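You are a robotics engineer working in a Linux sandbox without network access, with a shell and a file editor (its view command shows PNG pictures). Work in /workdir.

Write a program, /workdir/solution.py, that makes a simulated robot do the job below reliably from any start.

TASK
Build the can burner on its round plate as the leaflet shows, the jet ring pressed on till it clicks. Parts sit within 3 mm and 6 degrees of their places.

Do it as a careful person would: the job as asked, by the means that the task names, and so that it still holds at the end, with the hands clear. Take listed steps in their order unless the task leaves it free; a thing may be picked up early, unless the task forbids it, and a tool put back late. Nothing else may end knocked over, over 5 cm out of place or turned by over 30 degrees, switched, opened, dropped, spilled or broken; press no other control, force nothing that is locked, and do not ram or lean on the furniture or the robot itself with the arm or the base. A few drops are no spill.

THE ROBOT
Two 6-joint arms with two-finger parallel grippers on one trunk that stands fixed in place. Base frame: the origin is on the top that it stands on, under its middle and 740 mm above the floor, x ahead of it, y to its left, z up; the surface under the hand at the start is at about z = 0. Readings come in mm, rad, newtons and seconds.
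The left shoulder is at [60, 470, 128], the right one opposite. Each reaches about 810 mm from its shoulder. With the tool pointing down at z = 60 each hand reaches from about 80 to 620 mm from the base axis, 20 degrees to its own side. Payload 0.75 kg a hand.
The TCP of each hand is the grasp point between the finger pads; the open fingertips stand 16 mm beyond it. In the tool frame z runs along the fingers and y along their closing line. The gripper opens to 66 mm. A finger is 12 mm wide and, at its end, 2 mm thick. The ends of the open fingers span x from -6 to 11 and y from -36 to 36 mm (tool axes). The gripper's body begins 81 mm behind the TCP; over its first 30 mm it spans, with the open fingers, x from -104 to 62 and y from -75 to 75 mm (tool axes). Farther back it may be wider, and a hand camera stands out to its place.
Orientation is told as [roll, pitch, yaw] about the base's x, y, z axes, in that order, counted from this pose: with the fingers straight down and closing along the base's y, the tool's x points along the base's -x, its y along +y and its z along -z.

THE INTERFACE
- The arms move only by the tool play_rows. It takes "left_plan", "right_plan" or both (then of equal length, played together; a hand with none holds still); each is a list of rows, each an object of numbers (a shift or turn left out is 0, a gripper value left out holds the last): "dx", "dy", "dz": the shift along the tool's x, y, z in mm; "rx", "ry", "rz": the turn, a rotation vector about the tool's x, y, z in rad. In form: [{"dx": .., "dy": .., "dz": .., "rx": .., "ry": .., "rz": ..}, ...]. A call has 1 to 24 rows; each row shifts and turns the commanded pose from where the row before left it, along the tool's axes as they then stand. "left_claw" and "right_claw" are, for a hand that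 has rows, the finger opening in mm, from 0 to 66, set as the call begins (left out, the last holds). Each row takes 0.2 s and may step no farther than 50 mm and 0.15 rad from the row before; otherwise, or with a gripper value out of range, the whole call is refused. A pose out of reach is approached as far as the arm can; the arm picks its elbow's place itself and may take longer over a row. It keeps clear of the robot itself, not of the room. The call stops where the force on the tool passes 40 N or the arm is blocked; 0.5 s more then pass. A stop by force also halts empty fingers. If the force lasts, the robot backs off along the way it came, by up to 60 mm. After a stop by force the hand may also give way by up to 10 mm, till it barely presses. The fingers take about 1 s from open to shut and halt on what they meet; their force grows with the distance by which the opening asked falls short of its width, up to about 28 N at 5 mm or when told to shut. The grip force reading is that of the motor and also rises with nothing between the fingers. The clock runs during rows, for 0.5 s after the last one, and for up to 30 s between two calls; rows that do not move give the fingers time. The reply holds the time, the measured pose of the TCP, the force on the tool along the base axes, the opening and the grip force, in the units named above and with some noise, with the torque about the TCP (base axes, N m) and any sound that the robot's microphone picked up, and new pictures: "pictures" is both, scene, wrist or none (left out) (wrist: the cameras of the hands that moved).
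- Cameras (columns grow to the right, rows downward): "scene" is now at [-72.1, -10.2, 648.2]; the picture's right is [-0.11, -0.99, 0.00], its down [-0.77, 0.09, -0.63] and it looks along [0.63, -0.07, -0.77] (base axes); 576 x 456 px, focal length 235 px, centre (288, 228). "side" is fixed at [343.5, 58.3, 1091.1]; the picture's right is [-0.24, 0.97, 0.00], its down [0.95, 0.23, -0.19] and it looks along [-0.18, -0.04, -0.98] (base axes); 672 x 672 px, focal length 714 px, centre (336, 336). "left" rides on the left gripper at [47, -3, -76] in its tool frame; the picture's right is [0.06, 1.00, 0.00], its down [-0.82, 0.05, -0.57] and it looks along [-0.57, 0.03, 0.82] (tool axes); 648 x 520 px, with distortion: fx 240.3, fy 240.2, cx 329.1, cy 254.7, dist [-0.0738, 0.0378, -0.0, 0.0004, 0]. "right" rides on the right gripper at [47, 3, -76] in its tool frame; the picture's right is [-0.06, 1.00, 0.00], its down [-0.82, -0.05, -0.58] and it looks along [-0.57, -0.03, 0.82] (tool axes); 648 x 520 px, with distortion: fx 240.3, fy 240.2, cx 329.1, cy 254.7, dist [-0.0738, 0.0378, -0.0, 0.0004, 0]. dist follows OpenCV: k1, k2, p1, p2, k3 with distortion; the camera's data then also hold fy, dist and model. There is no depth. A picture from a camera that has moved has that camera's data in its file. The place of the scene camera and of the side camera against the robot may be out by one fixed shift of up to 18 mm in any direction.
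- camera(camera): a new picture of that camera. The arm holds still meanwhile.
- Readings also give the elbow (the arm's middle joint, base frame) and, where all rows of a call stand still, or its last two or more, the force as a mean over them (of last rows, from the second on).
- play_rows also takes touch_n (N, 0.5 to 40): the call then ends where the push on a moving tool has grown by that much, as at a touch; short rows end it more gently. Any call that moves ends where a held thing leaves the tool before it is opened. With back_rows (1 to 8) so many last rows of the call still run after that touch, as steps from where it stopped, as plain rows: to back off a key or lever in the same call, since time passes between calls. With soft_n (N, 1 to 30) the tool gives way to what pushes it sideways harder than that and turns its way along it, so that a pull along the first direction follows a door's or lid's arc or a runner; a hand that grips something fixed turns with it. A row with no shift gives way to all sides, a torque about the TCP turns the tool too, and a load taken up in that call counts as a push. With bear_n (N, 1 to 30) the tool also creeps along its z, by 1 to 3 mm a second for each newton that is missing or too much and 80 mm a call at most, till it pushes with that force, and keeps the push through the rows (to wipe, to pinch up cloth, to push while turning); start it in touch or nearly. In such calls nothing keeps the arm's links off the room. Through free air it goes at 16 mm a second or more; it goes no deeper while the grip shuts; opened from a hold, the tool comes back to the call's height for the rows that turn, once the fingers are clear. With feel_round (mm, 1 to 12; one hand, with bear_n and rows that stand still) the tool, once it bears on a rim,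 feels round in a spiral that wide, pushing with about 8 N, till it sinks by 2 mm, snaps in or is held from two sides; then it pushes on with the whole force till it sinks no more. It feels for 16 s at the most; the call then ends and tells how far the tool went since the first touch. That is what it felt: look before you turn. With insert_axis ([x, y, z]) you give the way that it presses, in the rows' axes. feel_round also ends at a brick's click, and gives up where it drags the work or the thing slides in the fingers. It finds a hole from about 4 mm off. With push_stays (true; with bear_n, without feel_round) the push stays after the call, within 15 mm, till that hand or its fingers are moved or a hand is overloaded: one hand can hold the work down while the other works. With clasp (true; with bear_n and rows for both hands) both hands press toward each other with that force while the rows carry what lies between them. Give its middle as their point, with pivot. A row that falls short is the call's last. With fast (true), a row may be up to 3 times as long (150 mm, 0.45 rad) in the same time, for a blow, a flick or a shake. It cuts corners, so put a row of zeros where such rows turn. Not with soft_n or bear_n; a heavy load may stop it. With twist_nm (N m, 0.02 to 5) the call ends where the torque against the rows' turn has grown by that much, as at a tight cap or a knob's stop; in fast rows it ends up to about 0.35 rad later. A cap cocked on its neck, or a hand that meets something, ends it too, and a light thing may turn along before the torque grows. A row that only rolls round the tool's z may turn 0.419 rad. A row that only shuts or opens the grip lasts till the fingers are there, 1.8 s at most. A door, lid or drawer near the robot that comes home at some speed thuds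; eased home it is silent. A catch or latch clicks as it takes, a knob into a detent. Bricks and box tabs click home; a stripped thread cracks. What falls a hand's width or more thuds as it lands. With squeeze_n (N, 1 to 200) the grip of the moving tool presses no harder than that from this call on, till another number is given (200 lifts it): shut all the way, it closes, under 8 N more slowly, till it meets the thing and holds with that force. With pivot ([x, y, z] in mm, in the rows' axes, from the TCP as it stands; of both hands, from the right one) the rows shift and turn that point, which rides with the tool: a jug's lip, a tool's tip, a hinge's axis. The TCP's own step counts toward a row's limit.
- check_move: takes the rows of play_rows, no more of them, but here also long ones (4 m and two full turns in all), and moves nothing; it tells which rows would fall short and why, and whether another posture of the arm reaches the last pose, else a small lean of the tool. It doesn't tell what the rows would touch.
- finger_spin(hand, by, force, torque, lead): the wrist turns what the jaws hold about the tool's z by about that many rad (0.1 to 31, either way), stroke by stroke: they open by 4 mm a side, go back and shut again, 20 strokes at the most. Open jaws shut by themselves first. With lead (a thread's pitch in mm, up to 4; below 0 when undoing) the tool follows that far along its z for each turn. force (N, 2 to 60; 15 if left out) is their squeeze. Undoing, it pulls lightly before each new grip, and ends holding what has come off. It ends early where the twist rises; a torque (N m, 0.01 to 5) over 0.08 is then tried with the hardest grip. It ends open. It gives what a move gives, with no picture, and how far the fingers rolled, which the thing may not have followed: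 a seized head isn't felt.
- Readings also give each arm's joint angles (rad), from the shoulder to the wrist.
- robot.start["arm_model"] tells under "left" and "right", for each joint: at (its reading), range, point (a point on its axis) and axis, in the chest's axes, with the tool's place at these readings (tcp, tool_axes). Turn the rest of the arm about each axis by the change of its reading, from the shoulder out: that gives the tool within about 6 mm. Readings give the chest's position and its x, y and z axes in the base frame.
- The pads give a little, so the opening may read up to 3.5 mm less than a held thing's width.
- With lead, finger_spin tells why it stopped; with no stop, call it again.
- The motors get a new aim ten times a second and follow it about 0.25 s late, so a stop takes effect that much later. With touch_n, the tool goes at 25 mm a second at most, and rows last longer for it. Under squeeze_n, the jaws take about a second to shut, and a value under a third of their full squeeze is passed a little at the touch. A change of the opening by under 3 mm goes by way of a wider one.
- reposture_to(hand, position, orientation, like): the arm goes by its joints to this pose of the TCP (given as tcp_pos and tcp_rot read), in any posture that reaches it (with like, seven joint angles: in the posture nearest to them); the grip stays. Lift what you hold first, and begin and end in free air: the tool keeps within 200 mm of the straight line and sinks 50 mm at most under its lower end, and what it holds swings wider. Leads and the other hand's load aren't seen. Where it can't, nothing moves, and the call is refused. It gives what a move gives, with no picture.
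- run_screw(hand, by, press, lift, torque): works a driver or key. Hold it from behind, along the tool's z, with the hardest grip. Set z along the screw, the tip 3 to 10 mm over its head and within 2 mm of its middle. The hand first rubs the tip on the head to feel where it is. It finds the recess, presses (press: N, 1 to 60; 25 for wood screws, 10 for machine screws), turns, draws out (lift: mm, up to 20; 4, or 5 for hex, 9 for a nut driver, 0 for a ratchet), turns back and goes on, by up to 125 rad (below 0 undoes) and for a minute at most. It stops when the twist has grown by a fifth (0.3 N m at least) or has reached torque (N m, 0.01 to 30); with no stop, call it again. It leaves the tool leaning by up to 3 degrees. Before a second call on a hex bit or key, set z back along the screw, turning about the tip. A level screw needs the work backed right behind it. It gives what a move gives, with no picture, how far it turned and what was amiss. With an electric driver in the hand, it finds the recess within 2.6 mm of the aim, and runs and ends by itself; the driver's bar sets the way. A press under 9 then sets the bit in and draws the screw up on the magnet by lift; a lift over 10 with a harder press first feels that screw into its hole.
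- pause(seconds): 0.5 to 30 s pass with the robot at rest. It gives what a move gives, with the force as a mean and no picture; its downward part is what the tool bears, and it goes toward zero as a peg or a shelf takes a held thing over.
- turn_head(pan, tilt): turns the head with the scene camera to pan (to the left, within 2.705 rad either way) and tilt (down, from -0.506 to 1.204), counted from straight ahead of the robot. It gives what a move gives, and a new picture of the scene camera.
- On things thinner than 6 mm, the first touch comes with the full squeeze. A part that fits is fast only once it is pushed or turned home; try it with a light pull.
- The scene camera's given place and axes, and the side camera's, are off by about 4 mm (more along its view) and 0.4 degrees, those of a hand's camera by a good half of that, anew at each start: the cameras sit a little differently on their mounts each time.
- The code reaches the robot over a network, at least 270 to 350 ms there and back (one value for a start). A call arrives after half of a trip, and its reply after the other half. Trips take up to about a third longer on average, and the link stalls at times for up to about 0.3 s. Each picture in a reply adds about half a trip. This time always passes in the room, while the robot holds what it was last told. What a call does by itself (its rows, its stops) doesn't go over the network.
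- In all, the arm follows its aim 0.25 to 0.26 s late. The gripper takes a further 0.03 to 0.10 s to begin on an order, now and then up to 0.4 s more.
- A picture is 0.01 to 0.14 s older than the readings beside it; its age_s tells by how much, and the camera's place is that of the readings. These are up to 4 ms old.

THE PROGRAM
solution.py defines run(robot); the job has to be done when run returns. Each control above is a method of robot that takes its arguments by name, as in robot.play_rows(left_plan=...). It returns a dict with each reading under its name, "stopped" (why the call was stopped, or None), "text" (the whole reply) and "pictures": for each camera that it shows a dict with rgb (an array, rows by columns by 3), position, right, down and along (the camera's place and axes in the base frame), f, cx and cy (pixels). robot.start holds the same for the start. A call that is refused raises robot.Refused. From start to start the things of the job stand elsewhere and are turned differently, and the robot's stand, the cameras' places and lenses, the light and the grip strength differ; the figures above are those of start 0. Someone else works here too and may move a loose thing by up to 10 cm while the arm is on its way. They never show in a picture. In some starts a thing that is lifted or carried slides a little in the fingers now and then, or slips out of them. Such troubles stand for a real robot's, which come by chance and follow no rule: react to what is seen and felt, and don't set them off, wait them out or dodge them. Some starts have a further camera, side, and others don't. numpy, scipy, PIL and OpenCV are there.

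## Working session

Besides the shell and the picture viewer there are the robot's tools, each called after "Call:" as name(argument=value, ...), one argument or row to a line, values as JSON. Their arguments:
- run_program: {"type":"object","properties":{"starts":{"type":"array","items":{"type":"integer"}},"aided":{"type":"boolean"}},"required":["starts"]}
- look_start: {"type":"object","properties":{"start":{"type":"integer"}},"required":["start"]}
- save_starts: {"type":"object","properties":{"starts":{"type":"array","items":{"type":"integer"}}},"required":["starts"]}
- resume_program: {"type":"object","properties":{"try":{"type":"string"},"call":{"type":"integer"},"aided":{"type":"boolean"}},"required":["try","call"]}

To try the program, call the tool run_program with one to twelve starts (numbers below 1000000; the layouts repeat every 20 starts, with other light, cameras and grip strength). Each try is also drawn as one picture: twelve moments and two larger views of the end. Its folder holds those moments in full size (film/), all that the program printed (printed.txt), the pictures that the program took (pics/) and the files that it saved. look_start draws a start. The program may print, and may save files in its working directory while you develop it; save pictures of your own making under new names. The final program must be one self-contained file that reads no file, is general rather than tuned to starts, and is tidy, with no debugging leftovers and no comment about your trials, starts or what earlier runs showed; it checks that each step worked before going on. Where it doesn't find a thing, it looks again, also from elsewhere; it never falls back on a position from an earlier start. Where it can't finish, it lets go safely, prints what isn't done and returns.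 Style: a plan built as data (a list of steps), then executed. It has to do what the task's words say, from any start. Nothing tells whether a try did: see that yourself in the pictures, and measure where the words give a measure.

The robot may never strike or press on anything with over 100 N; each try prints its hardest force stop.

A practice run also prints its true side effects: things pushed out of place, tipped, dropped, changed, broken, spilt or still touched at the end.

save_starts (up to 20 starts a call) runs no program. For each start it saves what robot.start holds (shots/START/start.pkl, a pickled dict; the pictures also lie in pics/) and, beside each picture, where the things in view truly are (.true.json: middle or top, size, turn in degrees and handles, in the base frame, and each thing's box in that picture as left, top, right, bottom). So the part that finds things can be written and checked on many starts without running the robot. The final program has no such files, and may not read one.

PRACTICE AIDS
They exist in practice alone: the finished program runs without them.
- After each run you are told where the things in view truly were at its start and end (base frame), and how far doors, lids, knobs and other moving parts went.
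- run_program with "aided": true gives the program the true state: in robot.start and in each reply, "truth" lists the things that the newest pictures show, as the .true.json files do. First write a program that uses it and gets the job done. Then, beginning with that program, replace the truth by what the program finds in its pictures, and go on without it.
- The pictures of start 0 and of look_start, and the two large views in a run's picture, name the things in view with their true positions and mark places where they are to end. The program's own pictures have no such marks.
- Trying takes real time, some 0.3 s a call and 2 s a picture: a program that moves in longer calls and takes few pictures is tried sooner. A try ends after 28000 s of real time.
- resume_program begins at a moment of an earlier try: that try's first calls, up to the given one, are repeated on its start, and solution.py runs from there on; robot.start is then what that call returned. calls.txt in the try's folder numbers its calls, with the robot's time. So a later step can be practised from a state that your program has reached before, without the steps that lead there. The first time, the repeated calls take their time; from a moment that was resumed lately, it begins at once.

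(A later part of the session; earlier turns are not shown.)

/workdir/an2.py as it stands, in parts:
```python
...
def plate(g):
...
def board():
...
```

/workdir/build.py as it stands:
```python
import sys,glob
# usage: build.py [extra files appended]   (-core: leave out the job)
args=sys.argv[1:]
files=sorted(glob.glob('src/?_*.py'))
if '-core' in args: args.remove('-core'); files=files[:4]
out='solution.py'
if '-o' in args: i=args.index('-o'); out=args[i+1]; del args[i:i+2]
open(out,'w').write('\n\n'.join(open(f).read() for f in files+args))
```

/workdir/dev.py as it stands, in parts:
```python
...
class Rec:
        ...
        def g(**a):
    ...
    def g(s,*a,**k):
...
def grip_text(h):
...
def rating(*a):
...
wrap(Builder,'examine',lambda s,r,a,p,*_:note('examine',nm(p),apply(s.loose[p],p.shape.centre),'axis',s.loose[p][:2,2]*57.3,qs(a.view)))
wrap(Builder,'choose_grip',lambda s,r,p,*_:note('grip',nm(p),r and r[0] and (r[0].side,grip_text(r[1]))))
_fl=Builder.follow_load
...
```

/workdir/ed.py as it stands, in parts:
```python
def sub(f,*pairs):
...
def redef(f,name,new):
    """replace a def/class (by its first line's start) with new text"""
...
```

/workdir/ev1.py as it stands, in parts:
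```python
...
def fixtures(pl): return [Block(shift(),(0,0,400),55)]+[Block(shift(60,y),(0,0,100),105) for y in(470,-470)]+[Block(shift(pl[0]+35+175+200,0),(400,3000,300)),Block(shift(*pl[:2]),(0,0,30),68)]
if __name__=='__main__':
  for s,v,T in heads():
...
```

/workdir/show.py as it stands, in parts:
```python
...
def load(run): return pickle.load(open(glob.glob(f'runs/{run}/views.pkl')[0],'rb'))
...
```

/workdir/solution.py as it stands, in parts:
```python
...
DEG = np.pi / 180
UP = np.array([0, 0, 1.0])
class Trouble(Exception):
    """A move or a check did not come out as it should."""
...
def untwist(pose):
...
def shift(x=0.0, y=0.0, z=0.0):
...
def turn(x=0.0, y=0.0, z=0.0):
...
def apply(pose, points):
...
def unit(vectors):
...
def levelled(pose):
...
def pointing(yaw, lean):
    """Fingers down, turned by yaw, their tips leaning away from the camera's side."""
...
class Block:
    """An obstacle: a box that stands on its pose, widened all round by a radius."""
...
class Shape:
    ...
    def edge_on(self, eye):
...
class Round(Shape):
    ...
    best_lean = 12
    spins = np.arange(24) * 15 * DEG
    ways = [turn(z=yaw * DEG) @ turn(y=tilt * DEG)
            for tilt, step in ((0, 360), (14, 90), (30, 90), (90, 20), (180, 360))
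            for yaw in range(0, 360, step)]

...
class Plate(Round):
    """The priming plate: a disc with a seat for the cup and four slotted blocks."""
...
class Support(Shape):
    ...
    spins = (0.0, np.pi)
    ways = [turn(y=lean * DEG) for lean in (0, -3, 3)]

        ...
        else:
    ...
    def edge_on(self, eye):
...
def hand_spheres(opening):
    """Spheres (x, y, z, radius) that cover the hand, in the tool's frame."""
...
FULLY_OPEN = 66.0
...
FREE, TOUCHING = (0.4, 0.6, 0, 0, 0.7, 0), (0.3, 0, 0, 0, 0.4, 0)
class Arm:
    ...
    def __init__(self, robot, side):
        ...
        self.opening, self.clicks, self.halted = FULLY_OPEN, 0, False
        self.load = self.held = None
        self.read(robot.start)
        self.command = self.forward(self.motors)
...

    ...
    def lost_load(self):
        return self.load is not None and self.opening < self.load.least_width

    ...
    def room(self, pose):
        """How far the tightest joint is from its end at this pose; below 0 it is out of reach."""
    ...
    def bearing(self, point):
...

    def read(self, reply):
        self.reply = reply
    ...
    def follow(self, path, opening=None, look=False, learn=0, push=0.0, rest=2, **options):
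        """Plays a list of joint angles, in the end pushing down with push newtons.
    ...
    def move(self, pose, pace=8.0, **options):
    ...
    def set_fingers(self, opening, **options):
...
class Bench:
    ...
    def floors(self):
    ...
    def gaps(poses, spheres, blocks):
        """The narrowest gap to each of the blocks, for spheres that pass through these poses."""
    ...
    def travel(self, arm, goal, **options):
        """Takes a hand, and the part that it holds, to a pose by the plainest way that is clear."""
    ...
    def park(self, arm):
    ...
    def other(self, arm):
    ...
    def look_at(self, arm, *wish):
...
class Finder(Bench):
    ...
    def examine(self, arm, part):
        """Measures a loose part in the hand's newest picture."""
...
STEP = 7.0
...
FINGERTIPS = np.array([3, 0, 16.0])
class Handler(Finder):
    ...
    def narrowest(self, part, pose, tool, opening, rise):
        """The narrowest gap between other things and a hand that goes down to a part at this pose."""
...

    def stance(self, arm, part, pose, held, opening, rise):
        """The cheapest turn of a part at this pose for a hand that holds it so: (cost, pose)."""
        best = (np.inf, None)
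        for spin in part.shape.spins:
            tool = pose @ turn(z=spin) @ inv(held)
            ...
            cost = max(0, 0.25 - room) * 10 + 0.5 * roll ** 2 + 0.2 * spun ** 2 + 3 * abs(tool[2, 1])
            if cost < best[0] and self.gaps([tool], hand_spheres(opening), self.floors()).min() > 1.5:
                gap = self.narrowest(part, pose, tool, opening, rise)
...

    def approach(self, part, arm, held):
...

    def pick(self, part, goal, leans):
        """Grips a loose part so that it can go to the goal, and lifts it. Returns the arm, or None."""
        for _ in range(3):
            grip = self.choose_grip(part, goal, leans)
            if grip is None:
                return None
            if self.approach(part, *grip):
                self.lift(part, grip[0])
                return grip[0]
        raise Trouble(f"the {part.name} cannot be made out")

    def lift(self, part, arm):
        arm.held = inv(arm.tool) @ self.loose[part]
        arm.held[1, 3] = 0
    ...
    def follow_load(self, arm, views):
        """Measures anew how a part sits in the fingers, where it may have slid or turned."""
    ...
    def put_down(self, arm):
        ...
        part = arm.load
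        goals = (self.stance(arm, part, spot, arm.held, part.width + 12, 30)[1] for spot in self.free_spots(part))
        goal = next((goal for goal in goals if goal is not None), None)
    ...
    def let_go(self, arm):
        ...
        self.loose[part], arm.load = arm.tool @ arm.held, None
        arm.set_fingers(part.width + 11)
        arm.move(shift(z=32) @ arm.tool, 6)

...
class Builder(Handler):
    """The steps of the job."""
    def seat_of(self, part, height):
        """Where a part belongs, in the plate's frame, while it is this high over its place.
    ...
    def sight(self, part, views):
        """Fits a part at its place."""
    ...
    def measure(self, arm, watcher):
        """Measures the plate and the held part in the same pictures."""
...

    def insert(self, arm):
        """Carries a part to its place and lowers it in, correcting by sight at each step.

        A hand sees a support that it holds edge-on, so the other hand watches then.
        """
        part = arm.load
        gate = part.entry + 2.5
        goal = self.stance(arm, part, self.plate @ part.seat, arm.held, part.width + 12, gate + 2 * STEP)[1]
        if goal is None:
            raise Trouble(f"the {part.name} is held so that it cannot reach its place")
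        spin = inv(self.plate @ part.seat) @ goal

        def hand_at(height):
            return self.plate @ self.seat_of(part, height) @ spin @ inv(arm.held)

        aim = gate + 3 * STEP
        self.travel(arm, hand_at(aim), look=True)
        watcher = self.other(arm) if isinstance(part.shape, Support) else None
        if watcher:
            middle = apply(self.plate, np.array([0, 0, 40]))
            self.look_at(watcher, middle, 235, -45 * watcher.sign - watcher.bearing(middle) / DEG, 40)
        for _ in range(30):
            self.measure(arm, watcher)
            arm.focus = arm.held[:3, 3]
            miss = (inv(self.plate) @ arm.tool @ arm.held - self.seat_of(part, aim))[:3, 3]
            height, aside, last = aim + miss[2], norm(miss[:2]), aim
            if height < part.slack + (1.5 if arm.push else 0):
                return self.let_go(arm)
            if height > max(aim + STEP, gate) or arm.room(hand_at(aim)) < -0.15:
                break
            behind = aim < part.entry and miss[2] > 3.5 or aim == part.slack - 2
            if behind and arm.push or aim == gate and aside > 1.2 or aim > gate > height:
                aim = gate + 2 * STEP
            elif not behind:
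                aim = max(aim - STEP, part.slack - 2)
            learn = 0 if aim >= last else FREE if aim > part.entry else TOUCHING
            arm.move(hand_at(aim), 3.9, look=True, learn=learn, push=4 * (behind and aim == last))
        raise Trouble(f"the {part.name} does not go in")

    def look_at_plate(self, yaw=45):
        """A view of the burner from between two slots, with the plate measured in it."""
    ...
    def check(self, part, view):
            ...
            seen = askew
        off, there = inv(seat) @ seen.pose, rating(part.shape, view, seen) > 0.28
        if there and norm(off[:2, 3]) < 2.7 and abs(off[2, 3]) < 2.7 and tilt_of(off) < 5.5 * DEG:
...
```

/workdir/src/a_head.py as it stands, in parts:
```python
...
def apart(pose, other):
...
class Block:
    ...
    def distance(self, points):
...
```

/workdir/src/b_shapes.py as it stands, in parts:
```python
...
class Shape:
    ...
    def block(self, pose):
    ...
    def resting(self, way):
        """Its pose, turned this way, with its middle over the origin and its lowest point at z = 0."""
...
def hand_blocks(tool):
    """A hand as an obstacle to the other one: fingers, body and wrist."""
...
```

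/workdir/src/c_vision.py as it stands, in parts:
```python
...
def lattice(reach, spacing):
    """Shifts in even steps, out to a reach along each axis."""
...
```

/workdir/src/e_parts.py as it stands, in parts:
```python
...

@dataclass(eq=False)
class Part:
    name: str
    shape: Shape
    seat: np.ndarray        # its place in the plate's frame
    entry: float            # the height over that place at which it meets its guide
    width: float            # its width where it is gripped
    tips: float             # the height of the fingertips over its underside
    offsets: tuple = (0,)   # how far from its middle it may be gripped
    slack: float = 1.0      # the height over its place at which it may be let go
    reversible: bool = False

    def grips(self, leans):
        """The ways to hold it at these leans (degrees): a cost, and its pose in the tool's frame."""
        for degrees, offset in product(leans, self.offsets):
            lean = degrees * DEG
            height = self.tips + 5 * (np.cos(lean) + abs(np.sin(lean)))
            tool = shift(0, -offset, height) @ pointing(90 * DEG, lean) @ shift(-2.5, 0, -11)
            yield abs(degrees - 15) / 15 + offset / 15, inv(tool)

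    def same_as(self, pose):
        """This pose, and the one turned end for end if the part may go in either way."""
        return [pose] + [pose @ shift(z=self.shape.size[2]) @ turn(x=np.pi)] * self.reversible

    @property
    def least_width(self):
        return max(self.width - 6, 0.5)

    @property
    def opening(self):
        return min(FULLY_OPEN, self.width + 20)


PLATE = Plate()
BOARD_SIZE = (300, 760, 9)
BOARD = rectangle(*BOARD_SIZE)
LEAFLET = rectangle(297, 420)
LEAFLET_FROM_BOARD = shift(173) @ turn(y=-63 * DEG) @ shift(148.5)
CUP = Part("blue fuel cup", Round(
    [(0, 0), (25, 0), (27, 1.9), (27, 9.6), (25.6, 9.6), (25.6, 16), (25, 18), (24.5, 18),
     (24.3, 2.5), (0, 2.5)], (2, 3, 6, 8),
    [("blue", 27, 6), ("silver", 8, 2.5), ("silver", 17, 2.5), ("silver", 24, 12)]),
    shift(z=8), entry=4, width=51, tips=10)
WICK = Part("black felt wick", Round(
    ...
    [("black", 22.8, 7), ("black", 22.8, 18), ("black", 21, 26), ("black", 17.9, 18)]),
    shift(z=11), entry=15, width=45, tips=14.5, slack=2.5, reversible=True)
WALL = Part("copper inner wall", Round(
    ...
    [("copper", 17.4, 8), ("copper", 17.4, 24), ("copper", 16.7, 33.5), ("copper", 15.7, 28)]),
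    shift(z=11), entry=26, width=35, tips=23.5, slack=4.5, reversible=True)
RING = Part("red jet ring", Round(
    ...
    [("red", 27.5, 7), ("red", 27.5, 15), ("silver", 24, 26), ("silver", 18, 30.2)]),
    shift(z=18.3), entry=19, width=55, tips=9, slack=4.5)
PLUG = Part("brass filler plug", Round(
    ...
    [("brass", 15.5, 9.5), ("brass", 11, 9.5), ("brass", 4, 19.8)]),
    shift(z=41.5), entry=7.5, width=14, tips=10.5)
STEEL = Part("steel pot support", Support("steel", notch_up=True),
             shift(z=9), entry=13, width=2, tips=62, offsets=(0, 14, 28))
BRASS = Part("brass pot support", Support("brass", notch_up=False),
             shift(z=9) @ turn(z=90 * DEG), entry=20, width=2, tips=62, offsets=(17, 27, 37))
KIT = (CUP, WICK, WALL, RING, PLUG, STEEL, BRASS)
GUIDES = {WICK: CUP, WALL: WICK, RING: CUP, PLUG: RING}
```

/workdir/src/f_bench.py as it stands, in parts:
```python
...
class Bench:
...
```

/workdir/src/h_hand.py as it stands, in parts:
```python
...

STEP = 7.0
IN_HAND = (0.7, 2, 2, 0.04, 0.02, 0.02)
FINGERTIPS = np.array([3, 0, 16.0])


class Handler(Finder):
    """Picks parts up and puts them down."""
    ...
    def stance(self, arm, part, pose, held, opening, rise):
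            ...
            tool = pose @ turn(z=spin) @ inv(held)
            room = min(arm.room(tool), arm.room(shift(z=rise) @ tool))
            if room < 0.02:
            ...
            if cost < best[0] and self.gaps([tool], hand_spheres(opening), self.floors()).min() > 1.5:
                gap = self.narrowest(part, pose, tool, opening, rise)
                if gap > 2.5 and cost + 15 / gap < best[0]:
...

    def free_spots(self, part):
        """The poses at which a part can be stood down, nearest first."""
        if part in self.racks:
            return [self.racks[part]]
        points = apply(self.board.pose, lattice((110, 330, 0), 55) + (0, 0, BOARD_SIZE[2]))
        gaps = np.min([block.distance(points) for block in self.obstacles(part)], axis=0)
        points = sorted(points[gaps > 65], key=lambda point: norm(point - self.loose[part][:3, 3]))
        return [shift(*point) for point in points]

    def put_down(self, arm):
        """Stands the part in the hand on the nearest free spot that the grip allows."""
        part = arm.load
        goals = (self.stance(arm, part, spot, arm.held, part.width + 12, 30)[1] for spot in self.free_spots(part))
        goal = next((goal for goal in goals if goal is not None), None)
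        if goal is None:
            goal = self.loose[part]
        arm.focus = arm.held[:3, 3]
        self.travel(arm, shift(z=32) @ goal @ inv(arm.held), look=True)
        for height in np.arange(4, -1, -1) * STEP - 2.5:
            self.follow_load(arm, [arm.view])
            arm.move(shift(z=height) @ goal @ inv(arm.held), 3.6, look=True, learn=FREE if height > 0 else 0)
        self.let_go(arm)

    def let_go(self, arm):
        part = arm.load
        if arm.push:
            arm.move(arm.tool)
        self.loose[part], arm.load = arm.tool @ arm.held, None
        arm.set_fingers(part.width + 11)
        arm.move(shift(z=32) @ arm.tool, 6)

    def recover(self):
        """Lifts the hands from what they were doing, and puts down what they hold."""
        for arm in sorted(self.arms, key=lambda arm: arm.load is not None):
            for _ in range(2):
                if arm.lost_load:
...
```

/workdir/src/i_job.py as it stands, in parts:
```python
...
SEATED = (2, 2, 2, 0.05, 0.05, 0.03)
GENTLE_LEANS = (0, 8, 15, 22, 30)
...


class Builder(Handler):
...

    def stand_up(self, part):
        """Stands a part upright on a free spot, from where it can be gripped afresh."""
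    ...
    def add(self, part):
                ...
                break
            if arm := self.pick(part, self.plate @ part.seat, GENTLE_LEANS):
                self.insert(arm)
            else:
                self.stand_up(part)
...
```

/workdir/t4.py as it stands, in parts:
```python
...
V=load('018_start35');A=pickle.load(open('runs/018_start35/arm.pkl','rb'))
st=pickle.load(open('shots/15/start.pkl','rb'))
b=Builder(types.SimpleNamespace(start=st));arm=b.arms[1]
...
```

View /workdir/v/a.png

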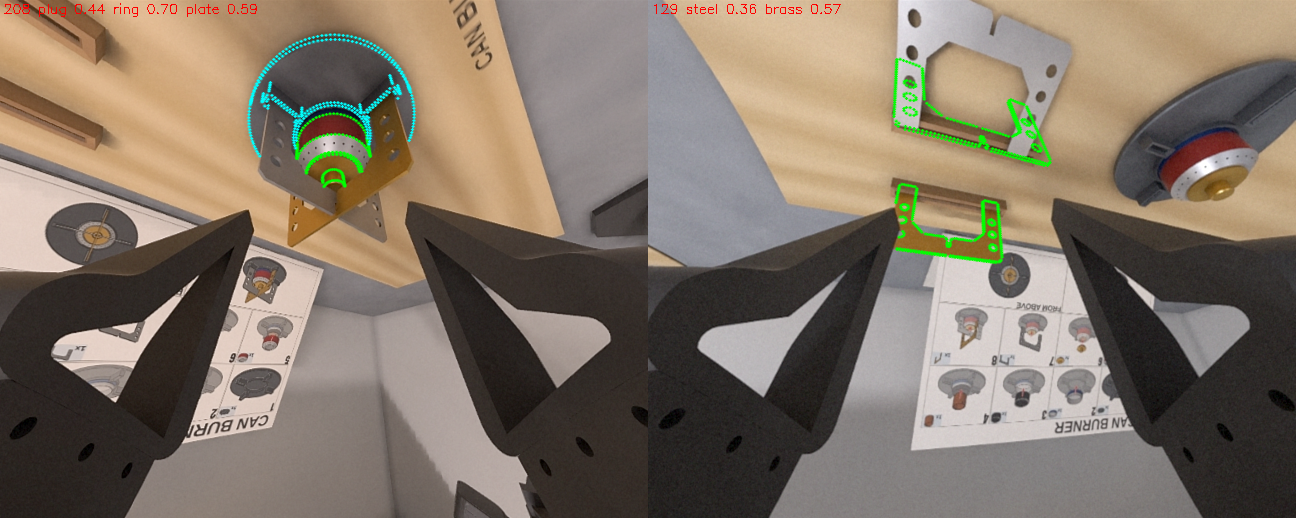

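```bash
cd /workdir && cp -r src src_019 && cat > e5.py <<'E'
from ed import *
s=open('src/e_parts.py').read()
i,j=s.index('@dataclass(eq=False)'),s.index('PLATE = Plate()')
s=s[:i]+'''@dataclass
class Grip:
    cost: float
    held: np.ndarray        # the part's pose in the tool's frame
    width: float
    depth: float            # how far the fingertips go down beside the part
    push: float = 0.0       # the force with which they bear on what the part lies on

    @property
    def opening(self):
        return min(FULLY_OPEN, self.width + 20)


@dataclass(eq=False)
class Part:
    name: str
    shape: Shape
    seat: np.ndarray        # its place in the plate's frame
    entry: float            # the height over that place at which it meets its guide,
    caught: float           # under which it can no longer leave the guide,
    slack: float            # and at which it is let go
    width: float            # its width where it is gripped
    tips: float             # the height of the fingertips over its underside
    offsets: tuple = (0,)   # how far from its middle it may be gripped
    reversible: bool = False

    def grips(self, leans):
        """The ways to hold it from above at these leans (degrees), and a fallen support by a leg."""
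        for degrees, offset in product(leans, self.offsets):
            lean = degrees * DEG
            height = self.tips + 5 * (np.cos(lean) + abs(np.sin(lean)))
            tool = shift(0, -offset, height) @ pointing(90 * DEG, lean) @ shift(-2.5, 0, -11)
            yield Grip((abs(degrees - 15) + offset) / 15, inv(tool), self.width, self.shape.size[2] - self.tips)
        if isinstance(self.shape, Support):
            for degrees, leg in product((55, 62, 70, 88), (-46, 46)):
                tool = shift(1, leg, 41) @ pointing(0, degrees * DEG) @ shift(1.5, 0, -16)
                yield Grip(20 - degrees / 10, inv(tool), width=18, depth=5, push=4)

    def same_as(self, pose):
        """This pose, and the one turned end for end if the part may go in either way."""
        return [pose] + [pose @ shift(z=self.shape.size[2]) @ turn(x=np.pi)] * self.reversible


'''+s[j:]
open('src/e_parts.py','w').write(s)
sub('e','entry=4, width','entry=4, caught=2.5, slack=1, width',
'entry=15, width=45, tips=14.5, slack=2.5,','entry=15, caught=9, slack=3, width=45, tips=14.5,',
'entry=26, width=35, tips=23.5, slack=4.5,','entry=26, caught=14, slack=5, width=35, tips=23.5,',
'entry=19, width=55, tips=9, slack=4.5','entry=19, caught=6.2, slack=4.5, width=55, tips=9',
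'entry=7.5, width','entry=7.5, caught=3.5, slack=1, width',
'entry=13, width','entry=13, caught=5, slack=1, width',
'''turn(z=90 * DEG), entry=20, width=2, tips=62, offsets''','''turn(z=90 * DEG), entry=20, caught=3.5, slack=1, width=2, tips=62,
             offsets''')
sub('d','self.opening < self.load.least_width','self.opening < max(self.width - 6, 0.5)',
'''        self.load = self.held = None
''','''        self.load = self.held = self.width = None
''')
sub('b','''    ways = [turn(y=lean * DEG) for lean in (0, -3, 3)]''','''    ways = [turn(z=yaw * DEG) @ turn(y=tilt * DEG)
            for tilt, step in ((3, 180), (25, 20), (55, 20), (86, 10)) for yaw in range(0, 360, step)]''')
sub('h','def stance(self, arm, part, pose, held, opening, rise):','def stance(self, arm, part, pose, held, opening, rise, sink=0):',
'''            if cost < best[0] and self.gaps([tool], hand_spheres(opening), self.floors()).min() > 1.5:''',
'''            if cost < best[0] and self.gaps([shift(z=sink) @ tool], spheres, self.floors()).min() > 1.5:''',
'''        best = (np.inf, None)
''','''        best, spheres = (np.inf, None), hand_spheres(opening)
''')
redef('h','choose_grip','''
    def choose_grip(self, part, start, goal, leans):
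        """The best way to take a part from start to goal: (arm, grip, start turned to suit), or None."""
        least, choice = np.inf, None
        grips = sorted(part.grips(leans), key=lambda grip: grip.cost)
        for grip, arm, pose in product(grips, self.arms, part.same_as(start)):
            cost = grip.cost
            if cost < least:
                taking, pose = self.stance(arm, part, pose, grip.held, grip.opening, 30, sink=6 * bool(grip.push))
                cost += taking
            if cost < least:
                cost += self.stance(arm, part, goal, grip.held, grip.width + 12, part.entry + 17)[0]
            if cost < least:
                least, choice = cost, (arm, grip, pose)
        return choice
''')
redef('h','approach','''
    def approach(self, part, arm, grip):
        """Lowers the open fingers round a part, correcting by sight. False if there is no room."""
        def station(height):
            grasp = self.loose[part] @ inv(grip.held)
            return shift(*unit(UP - grasp[2, 1] * grasp[:3, 1]) * height) @ grasp

        self.park(self.other(arm))
        arm.focus = FINGERTIPS
        for aside, height in [(100, 55)] * arm.sees_edge_on(part.shape, grip.held) + [(0, 35)]:
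            self.travel(arm, station(grip.depth + height) @ shift(y=aside), opening=grip.opening, look=True)
            self.examine(arm, part)
        gap = self.narrowest(part, self.loose[part], station(0), grip.opening, 30)
        if gap <= 0 or arm.room(station(0)) < -0.06:
            return False
        for count in np.arange(np.ceil(grip.depth / STEP + 1), -1, -1):
            arm.move(station(count * STEP), 3.6, look=True, learn=FREE)
            self.examine(arm, part)
        if grip.push:
            arm.follow([arm.aim] * 3, push=grip.push)
        return True
''')
redef('h','pick','''
    def pick(self, part, goal, leans):
        """Grips a loose part so that it can go to the goal, and lifts it. Returns the arm, or None."""
        for _ in range(3):
            choice = self.choose_grip(part, self.loose[part], goal, leans)
            if choice is None:
                return None
            arm, grip, self.loose[part] = choice
            if self.approach(part, arm, grip):
                self.lift(part, arm, grip)
                return arm
        raise Trouble(f"the {part.name} cannot be made out")
''')
redef('h','lift','''
    def lift(self, part, arm, grip):
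        if part in self.racks and norm(untwist(inv(self.racks[part]) @ self.loose[part])[:3]) < 20 and not grip.push:
            self.racks[part] = levelled(self.loose[part])
        arm.held = inv(arm.tool) @ self.loose[part]
        arm.held[1, 3] = grip.held[1, 3]
        arm.set_fingers(0, look=True)
        arm.load, arm.width = part, grip.width
        if arm.lost_load or arm.opening > grip.width + 5:
            arm.load = None
            arm.set_fingers(grip.opening)
            raise Trouble(f"the fingers missed the {part.name}")
        self.follow_load(arm, [arm.view])
        arm.move(shift(z=30) @ arm.tool, 5, look=True)
        self.follow_load(arm, [arm.view])
''')
sub('h','arm.held, part.width + 12, 30)','arm.held, arm.width + 12, 30)','''        arm.set_fingers(part.width + 11)
        arm.move(shift(z=32) @ arm.tool, 6)''','''        arm.set_fingers(arm.width + 11)
        arm.move(arm.tool @ shift(z=-34), 6)''')
sub('d','''    def read(self, reply):''','''    def sees_edge_on(self, shape, held):
        return shape.edge_on((inv(held) @ self.mount)[:3, 3])

    def read(self, reply):''')
redef('i','insert','''
    def insert(self, arm):
        """Carries a part to its place and lowers it in, correcting by sight at each step.

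        A part that is off the middle at the gate, or catches, is lifted and lowered anew.
        The other hand watches if this one sees the part edge-on.
        """
        part = arm.load
        gate = part.entry + 2.5
        goal = self.stance(arm, part, self.plate @ part.seat, arm.held, arm.width + 9, gate + 2 * STEP)[1]
        if goal is None:
            raise Trouble(f"the {part.name} is held so that it cannot reach its place")
        spin = inv(self.plate @ part.seat) @ goal

        def hand_at(height):
            return self.plate @ self.seat_of(part, height) @ spin @ inv(arm.held)

        aim, leeway = gate + 3 * STEP, 1.4
        self.travel(arm, hand_at(aim), look=True)
        watcher = self.other(arm) if arm.sees_edge_on(part.shape, arm.held) else None
        if watcher:
            middle = apply(self.plate, 40 * UP)
            self.look_at(watcher, middle, 235, -45 * watcher.sign - watcher.bearing(middle) / DEG, 40)
        for _ in range(45):
            self.measure(arm, watcher)
            arm.focus = arm.held[:3, 3]
            miss = (inv(self.plate) @ arm.tool @ arm.held - self.seat_of(part, aim))[:3, 3]
            height, last = aim + miss[2], aim
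            if height < (part.caught if arm.push else part.slack):
                return self.let_go(arm)
            if height > max(aim + STEP, gate) or arm.room(hand_at(aim)) < -0.15:
                break
            behind = aim < part.entry and miss[2] > 3.5 or aim == part.slack - 2
            if behind and arm.push or aim == gate and norm(miss[:2]) > leeway or aim > gate > height:
                aim, leeway = gate + 2 * STEP, leeway + 0.3
            elif not behind:
                aim = max(aim - STEP, part.slack - 2)
            learn = 0 if aim >= last else FREE if aim > part.entry else TOUCHING
            arm.move(hand_at(aim), 3.9, look=True, learn=learn, push=4 * (behind and aim == last))
        raise Trouble(f"the {part.name} does not go in")
''')
sub('i','rating(part.shape, view, seen) > 0.28','rating(part.shape, view, seen) > (0.2 if part in self.built else 0.28)')
sub('dev.py',"r and r[0] and (r[0].side,grip_text(r[1]))","r and (r[0].side,grip_text(r[1].held),r[1].cost)")
E
python3 e5.py && python3 build.py && cat > cov.py <<'E'
from solution import *
import types,pickle,collections,sys
st=pickle.load(open('shots/15/start.pkl','rb'));rng=np.random.default_rng(1)
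def bench(bx,by,part):
    b=Builder(types.SimpleNamespace(start=st));b.plate=shift(bx-35,by,9);board=shift(bx,by);b.board=Block(board,BOARD_SIZE)
    b.leaflet=Block(board@LEAFLET_FROM_BOARD@shift(z=-200),(310,470,206))
    b.racks={STEEL:board@shift(11,-200,9),BRASS:board@shift(86,-200,9)}
    b.built={p:p.seat for p in KIT[:KIT.index(part)]};b.loose={p:b.racks[p] for p in b.racks if p not in b.built}
    return b
if __name__=='__main__':
  for part in (STEEL,BRASS):
    for bx,by in product((244,294,344),(-20,30,80)):
        b=bench(bx,by,part)
        ok=[(a.side[0]+'%d'%round((20-g.cost)*10)) for g in part.grips(()) for a in b.arms if b.stance(a,part,b.plate@part.seat,g.held,30,part.entry+17)[1] is not None]
        n=0
        for k in range(20):
            f=rng.uniform(0,.55);p=b.racks[part][:2,3]*(1-f)+b.plate[:2,3]*f
            yaw=rng.choice((0,np.pi))+rng.normal()*(.2 if part is STEEL else .6)
            pose=shift(*p,10)@turn(z=yaw)@turn(y=np.pi/2)
            n+=b.choose_grip(part,pose,b.plate@part.seat,()) is not None
        print(part.name[:5],bx,by,n,ok)
E
OMP_NUM_THREADS=1 python3 cov.py
```

```text
steel 244 -20 14 ['l55', 'r55', 'l62', 'r62', 'l70', 'r70']
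steel 244 30 14 ['l55', 'l55', 'r55', 'l62', 'l62', 'r62', 'l70', 'r70']
steel 244 80 9 ['l55', 'l55', 'l62', 'l62', 'l70', 'l70']
steel 294 -20 10 ['l55', 'r55', 'r55', 'r62']
steel 294 30 9 ['l55', 'l55', 'r55', 'l62', 'l62', 'r62']
steel 294 80 9 ['l55', 'l55', 'l62', 'l62', 'l70', 'l70']
steel 344 -20 8 ['l55', 'r55', 'l55', 'r55', 'l62', 'r62', 'l62', 'r62', 'l70', 'r70', 'l70', 'r70']
steel 344 30 9 ['l55', 'r55', 'l55', 'r55', 'l62', 'r62', 'l62', 'r62', 'l70', 'r70', 'l70', 'r70']
steel 344 80 7 ['l55', 'r55', 'l55', 'l62', 'r62', 'l62', 'l70', 'r70', 'l70']
brass 244 -20 0 []
brass 244 30 0 []
brass 244 80 0 []
brass 294 -20 0 []
brass 294 30 0 []
brass 294 80 0 []
brass 344 -20 0 []
brass 344 30 0 []
brass 344 80 0 []
```

```bash
cd /workdir && cat > e6.py <<'E'
from ed import *
redef('e','grips','''
    def grips(self, leans):
        """The ways to hold it from above with the hand at these leans (degrees)."""
        found = []
        for degrees, offset in product(leans, self.offsets):
            lean = degrees * DEG
            height = self.tips + 5 * (np.cos(lean) + abs(np.sin(lean)))
            tool = shift(0, -offset, height) @ pointing(90 * DEG, lean) @ shift(-2.5, 0, -11)
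            found.append(Grip((abs(degrees - 15) + offset) / 15, inv(tool), self.width,
                              self.shape.size[2] - self.tips))
        return sorted(found, key=lambda grip: grip.cost)
''')
sub('e','''GUIDES =''','''LEG_GRIPS = [Grip(cost, inv(shift(0, leg, 38) @ pointing(0, lean * DEG) @ shift(-2.5, 0, -15)), 18, 5, push=4)
             for (cost, lean), leg in product(enumerate((-90, 90, 70)), (-46, 46))]
GUIDES =''')
redef('h','narrowest','''
    def narrowest(self, arm, part, pose, tool, opening, rise):
        """The narrowest gap between other things and a hand that goes down to a part at this pose."""
        beside = [block for block in self.obstacles(part) if not block.radius or apart(block.pose, pose) > 10]
        if self.other(arm).load:
            beside += hand_blocks(self.other(arm).tool)
        return self.gaps([raised(tool, height) for height in (0, 15, rise)], hand_spheres(opening), beside).min()
''')
sub('h','self.narrowest(part, pose,','self.narrowest(arm, part, pose,','self.narrowest(part, self.loose','self.narrowest(arm, part, self.loose',
'''            grasp = self.loose[part] @ inv(grip.held)
            return shift(*unit(UP - grasp[2, 1] * grasp[:3, 1]) * height) @ grasp
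''','''            return raised(self.loose[part] @ inv(grip.held), height)
''','''class Handler(Finder):''','''def raised(tool, height):
    """A tool's pose moved up, but square to the line along which its fingers close."""
    return shift(*unit(UP - tool[2, 1] * tool[:3, 1]) * height) @ tool


class Handler(Finder):''','arm.room(shift(z=rise) @ tool)','arm.room(raised(tool, rise))')
redef('h','choose_grip','''
    def choose_grip(self, part, grips, start, goal):
        """The best way for a free hand to take a part to a goal: (arm, grip, start turned to suit)."""
        least, choice = np.inf, None
        for grip, arm, pose in product(grips, self.arms, part.same_as(start)):
            cost = np.inf if arm.load else grip.cost
            if cost < least:
                taking, pose = self.stance(arm, part, pose, grip.held, grip.opening, 30, sink=6 * bool(grip.push))
                cost += taking
            if cost < least and goal is not None:
                cost += self.stance(arm, part, goal, grip.held, grip.width + 12, part.entry + 17)[0]
            if cost < least:
                least, choice = cost, (arm, grip, pose)
        return choice
''')
sub('h','def pick(self, part, goal, leans):','def pick(self, part, grips, goal=None):','self.choose_grip(part, self.loose[part], goal, leans)','self.choose_grip(part, grips, self.loose[part], goal)',
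'''            raise Trouble(f"the fingers missed the {part.name}")
''','''            raise Trouble(f"the fingers missed the {part.name}")
        if self.other(arm).load:
            self.let_go(self.other(arm))
            self.park(self.other(arm))
''')
redef('h','free_spots','''
    def free_spots(self, part):
        """Free places on the board, the nearest to a part first."""
        points = apply(self.board.pose, lattice((110, 330, 0), 55) + BOARD_SIZE[2] * UP)
        gaps = np.min([block.distance(points) for block in self.obstacles(part)], axis=0)
        return sorted((shift(*point) for point in points[gaps > 65]), key=lambda spot: apart(spot, self.loose[part]))

    def slanted(self, part, tilt, height):
        """A part's poses at this tilt and height over the free spots, turned all ways round."""
        ways = [part.shape.resting(turn(z=yaw * DEG) @ turn(y=tilt)) for yaw in range(0, 360, 30)]
        return [shift(z=height) @ spot @ way for spot, way in product(self.free_spots(part), ways)]

    def stand_up(self, part):
        """Stands a round part upright on a free spot, from where it can be gripped afresh."""
        for spot in self.free_spots(part)[::3]:
            if arm := self.pick(part, part.grips(ANY_LEANS), spot):
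                return self.put_down(arm)
        raise Trouble(f"the {part.name} lies so that no hand can take it")

    def hand_over(self, part, goal):
        """Lifts a fallen support by a leg, for the other hand to take it by its top. Returns that arm."""
        giver = self.pick(part, LEG_GRIPS)
        if giver is None:
            raise Trouble(f"the {part.name} lies so that no hand can take it")
        grips = part.grips((15,))
        for offer in self.slanted(part, 40 * DEG, 45):
            cost, pose = self.stance(giver, part, offer, giver.held, FULLY_OPEN, 30)
            if cost < 4 and self.stance(self.other(giver), part, pose, grips[-1].held, FULLY_OPEN, 70)[0] < 4:
                self.travel(giver, pose @ inv(giver.held), look=True)
                self.follow_load(giver, [giver.view])
                self.loose[part] = giver.tool @ giver.held
                if taker := self.pick(part, part.grips(GENTLE_LEANS), goal):
                    return taker
        raise Trouble(f"the {part.name} cannot be handed over")
''')
sub('h','''        """Stands the part in the hand on the nearest free spot that the grip allows."""
        part = arm.load
        goals = (self.stance(arm, part, spot, arm.held, arm.width + 12, 30)[1] for spot in self.free_spots(part))
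        goal = next((goal for goal in goals if goal is not None), None)
        if goal is None:
            goal = self.loose[part]
''','''        """Puts the part in the hand into its rack or on the nearest free spot, as the grip allows."""
        part = arm.load
        rests = [self.racks[part], *self.slanted(part, 90 * DEG, 1)] if part in self.racks else self.free_spots(part)
        goals = (self.stance(arm, part, rest, arm.held, arm.width + 12, 30, sink=4)[1] for rest in rests)
        goal = next((goal for goal in goals if goal is not None), self.loose[part])
''','''STEP = 7.0
''','''STEP = 7.0
GENTLE_LEANS = (0, 8, 15, 22, 30)
ANY_LEANS = (-55, -45, -30, -18, -8, *GENTLE_LEANS, 40, 52, 65)
''')
redef('i','stand_up','')
sub('i','''GENTLE_LEANS = (0, 8, 15, 22, 30)
ANY_LEANS = (-55, -45, -30, -18, -8, *GENTLE_LEANS, 40, 52, 65)
''','','''            if arm := self.pick(part, self.plate @ part.seat, GENTLE_LEANS):
                self.insert(arm)
''','''            if arm := self.pick(part, part.grips(GENTLE_LEANS), self.plate @ part.seat):
                self.insert(arm)
            elif part in self.racks:
                self.insert(self.hand_over(part, self.plate @ part.seat))
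''')
E
python3 e6.py && python3 build.py && cat > cov2.py <<'E'
from cov import *
for part in (STEEL,BRASS):
    for lg in LEG_GRIPS[::2]:
        B=hand_blocks(inv(lg.held));o=[]
        for g in part.grips(GENTLE_LEANS):
            o.append([round(Bench.gaps([turn(z=s)@inv(g.held)],hand_spheres(22),B).min()) for s in (0,np.pi)])
        print(part.name[:5],lg.cost,o)
E
OMP_NUM_THREADS=1 python3 cov2.py
```

```text
steel 0 [[1, 1], [1, 2], [1, 1], [1, 6], [2, 2], [1, 1], [1, 6], [1, 7], [1, 19], [2, 6], [1, 7], [1, 20], [1, 19], [2, 20], [1, 19]]
steel 1 [[0, 0], [0, 0], [0, 0], [0, 5], [0, 0], [0, 0], [0, 5], [0, 4], [0, 17], [0, 6], [0, 4], [0, 15], [0, 18], [0, 14], [0, 18]]
steel 2 [[-12, -12], [-12, -12], [-12, -12], [-12, -12], [-12, -12], [-12, -12], [-12, -12], [-12, -12], [-12, -12], [-12, -12], [-12, -8], [-12, -12], [-12, -8], [-12, -12], [-12, -7]]
brass 0 [[1, 9], [1, 9], [1, 9], [1, 18], [2, 9], [1, 9], [1, 19], [1, 18], [1, 28], [2, 19], [1, 18], [1, 28], [1, 28], [2, 28], [1, 28]]
brass 1 [[0, 8], [0, 8], [0, 7], [0, 17], [0, 8], [0, 7], [0, 15], [0, 17], [0, 20], [0, 14], [0, 17], [0, 17], [0, 23], [0, 14], [0, 27]]
brass 2 [[-12, -12], [-12, -12], [-12, -12], [-12, -12], [-12, -12], [-12, -8], [-12, -12], [-12, -9], [-12, -12], [-12, -12], [-12, -7], [-12, -12], [-12, -8], [-12, -12], [-12, -2]]
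```

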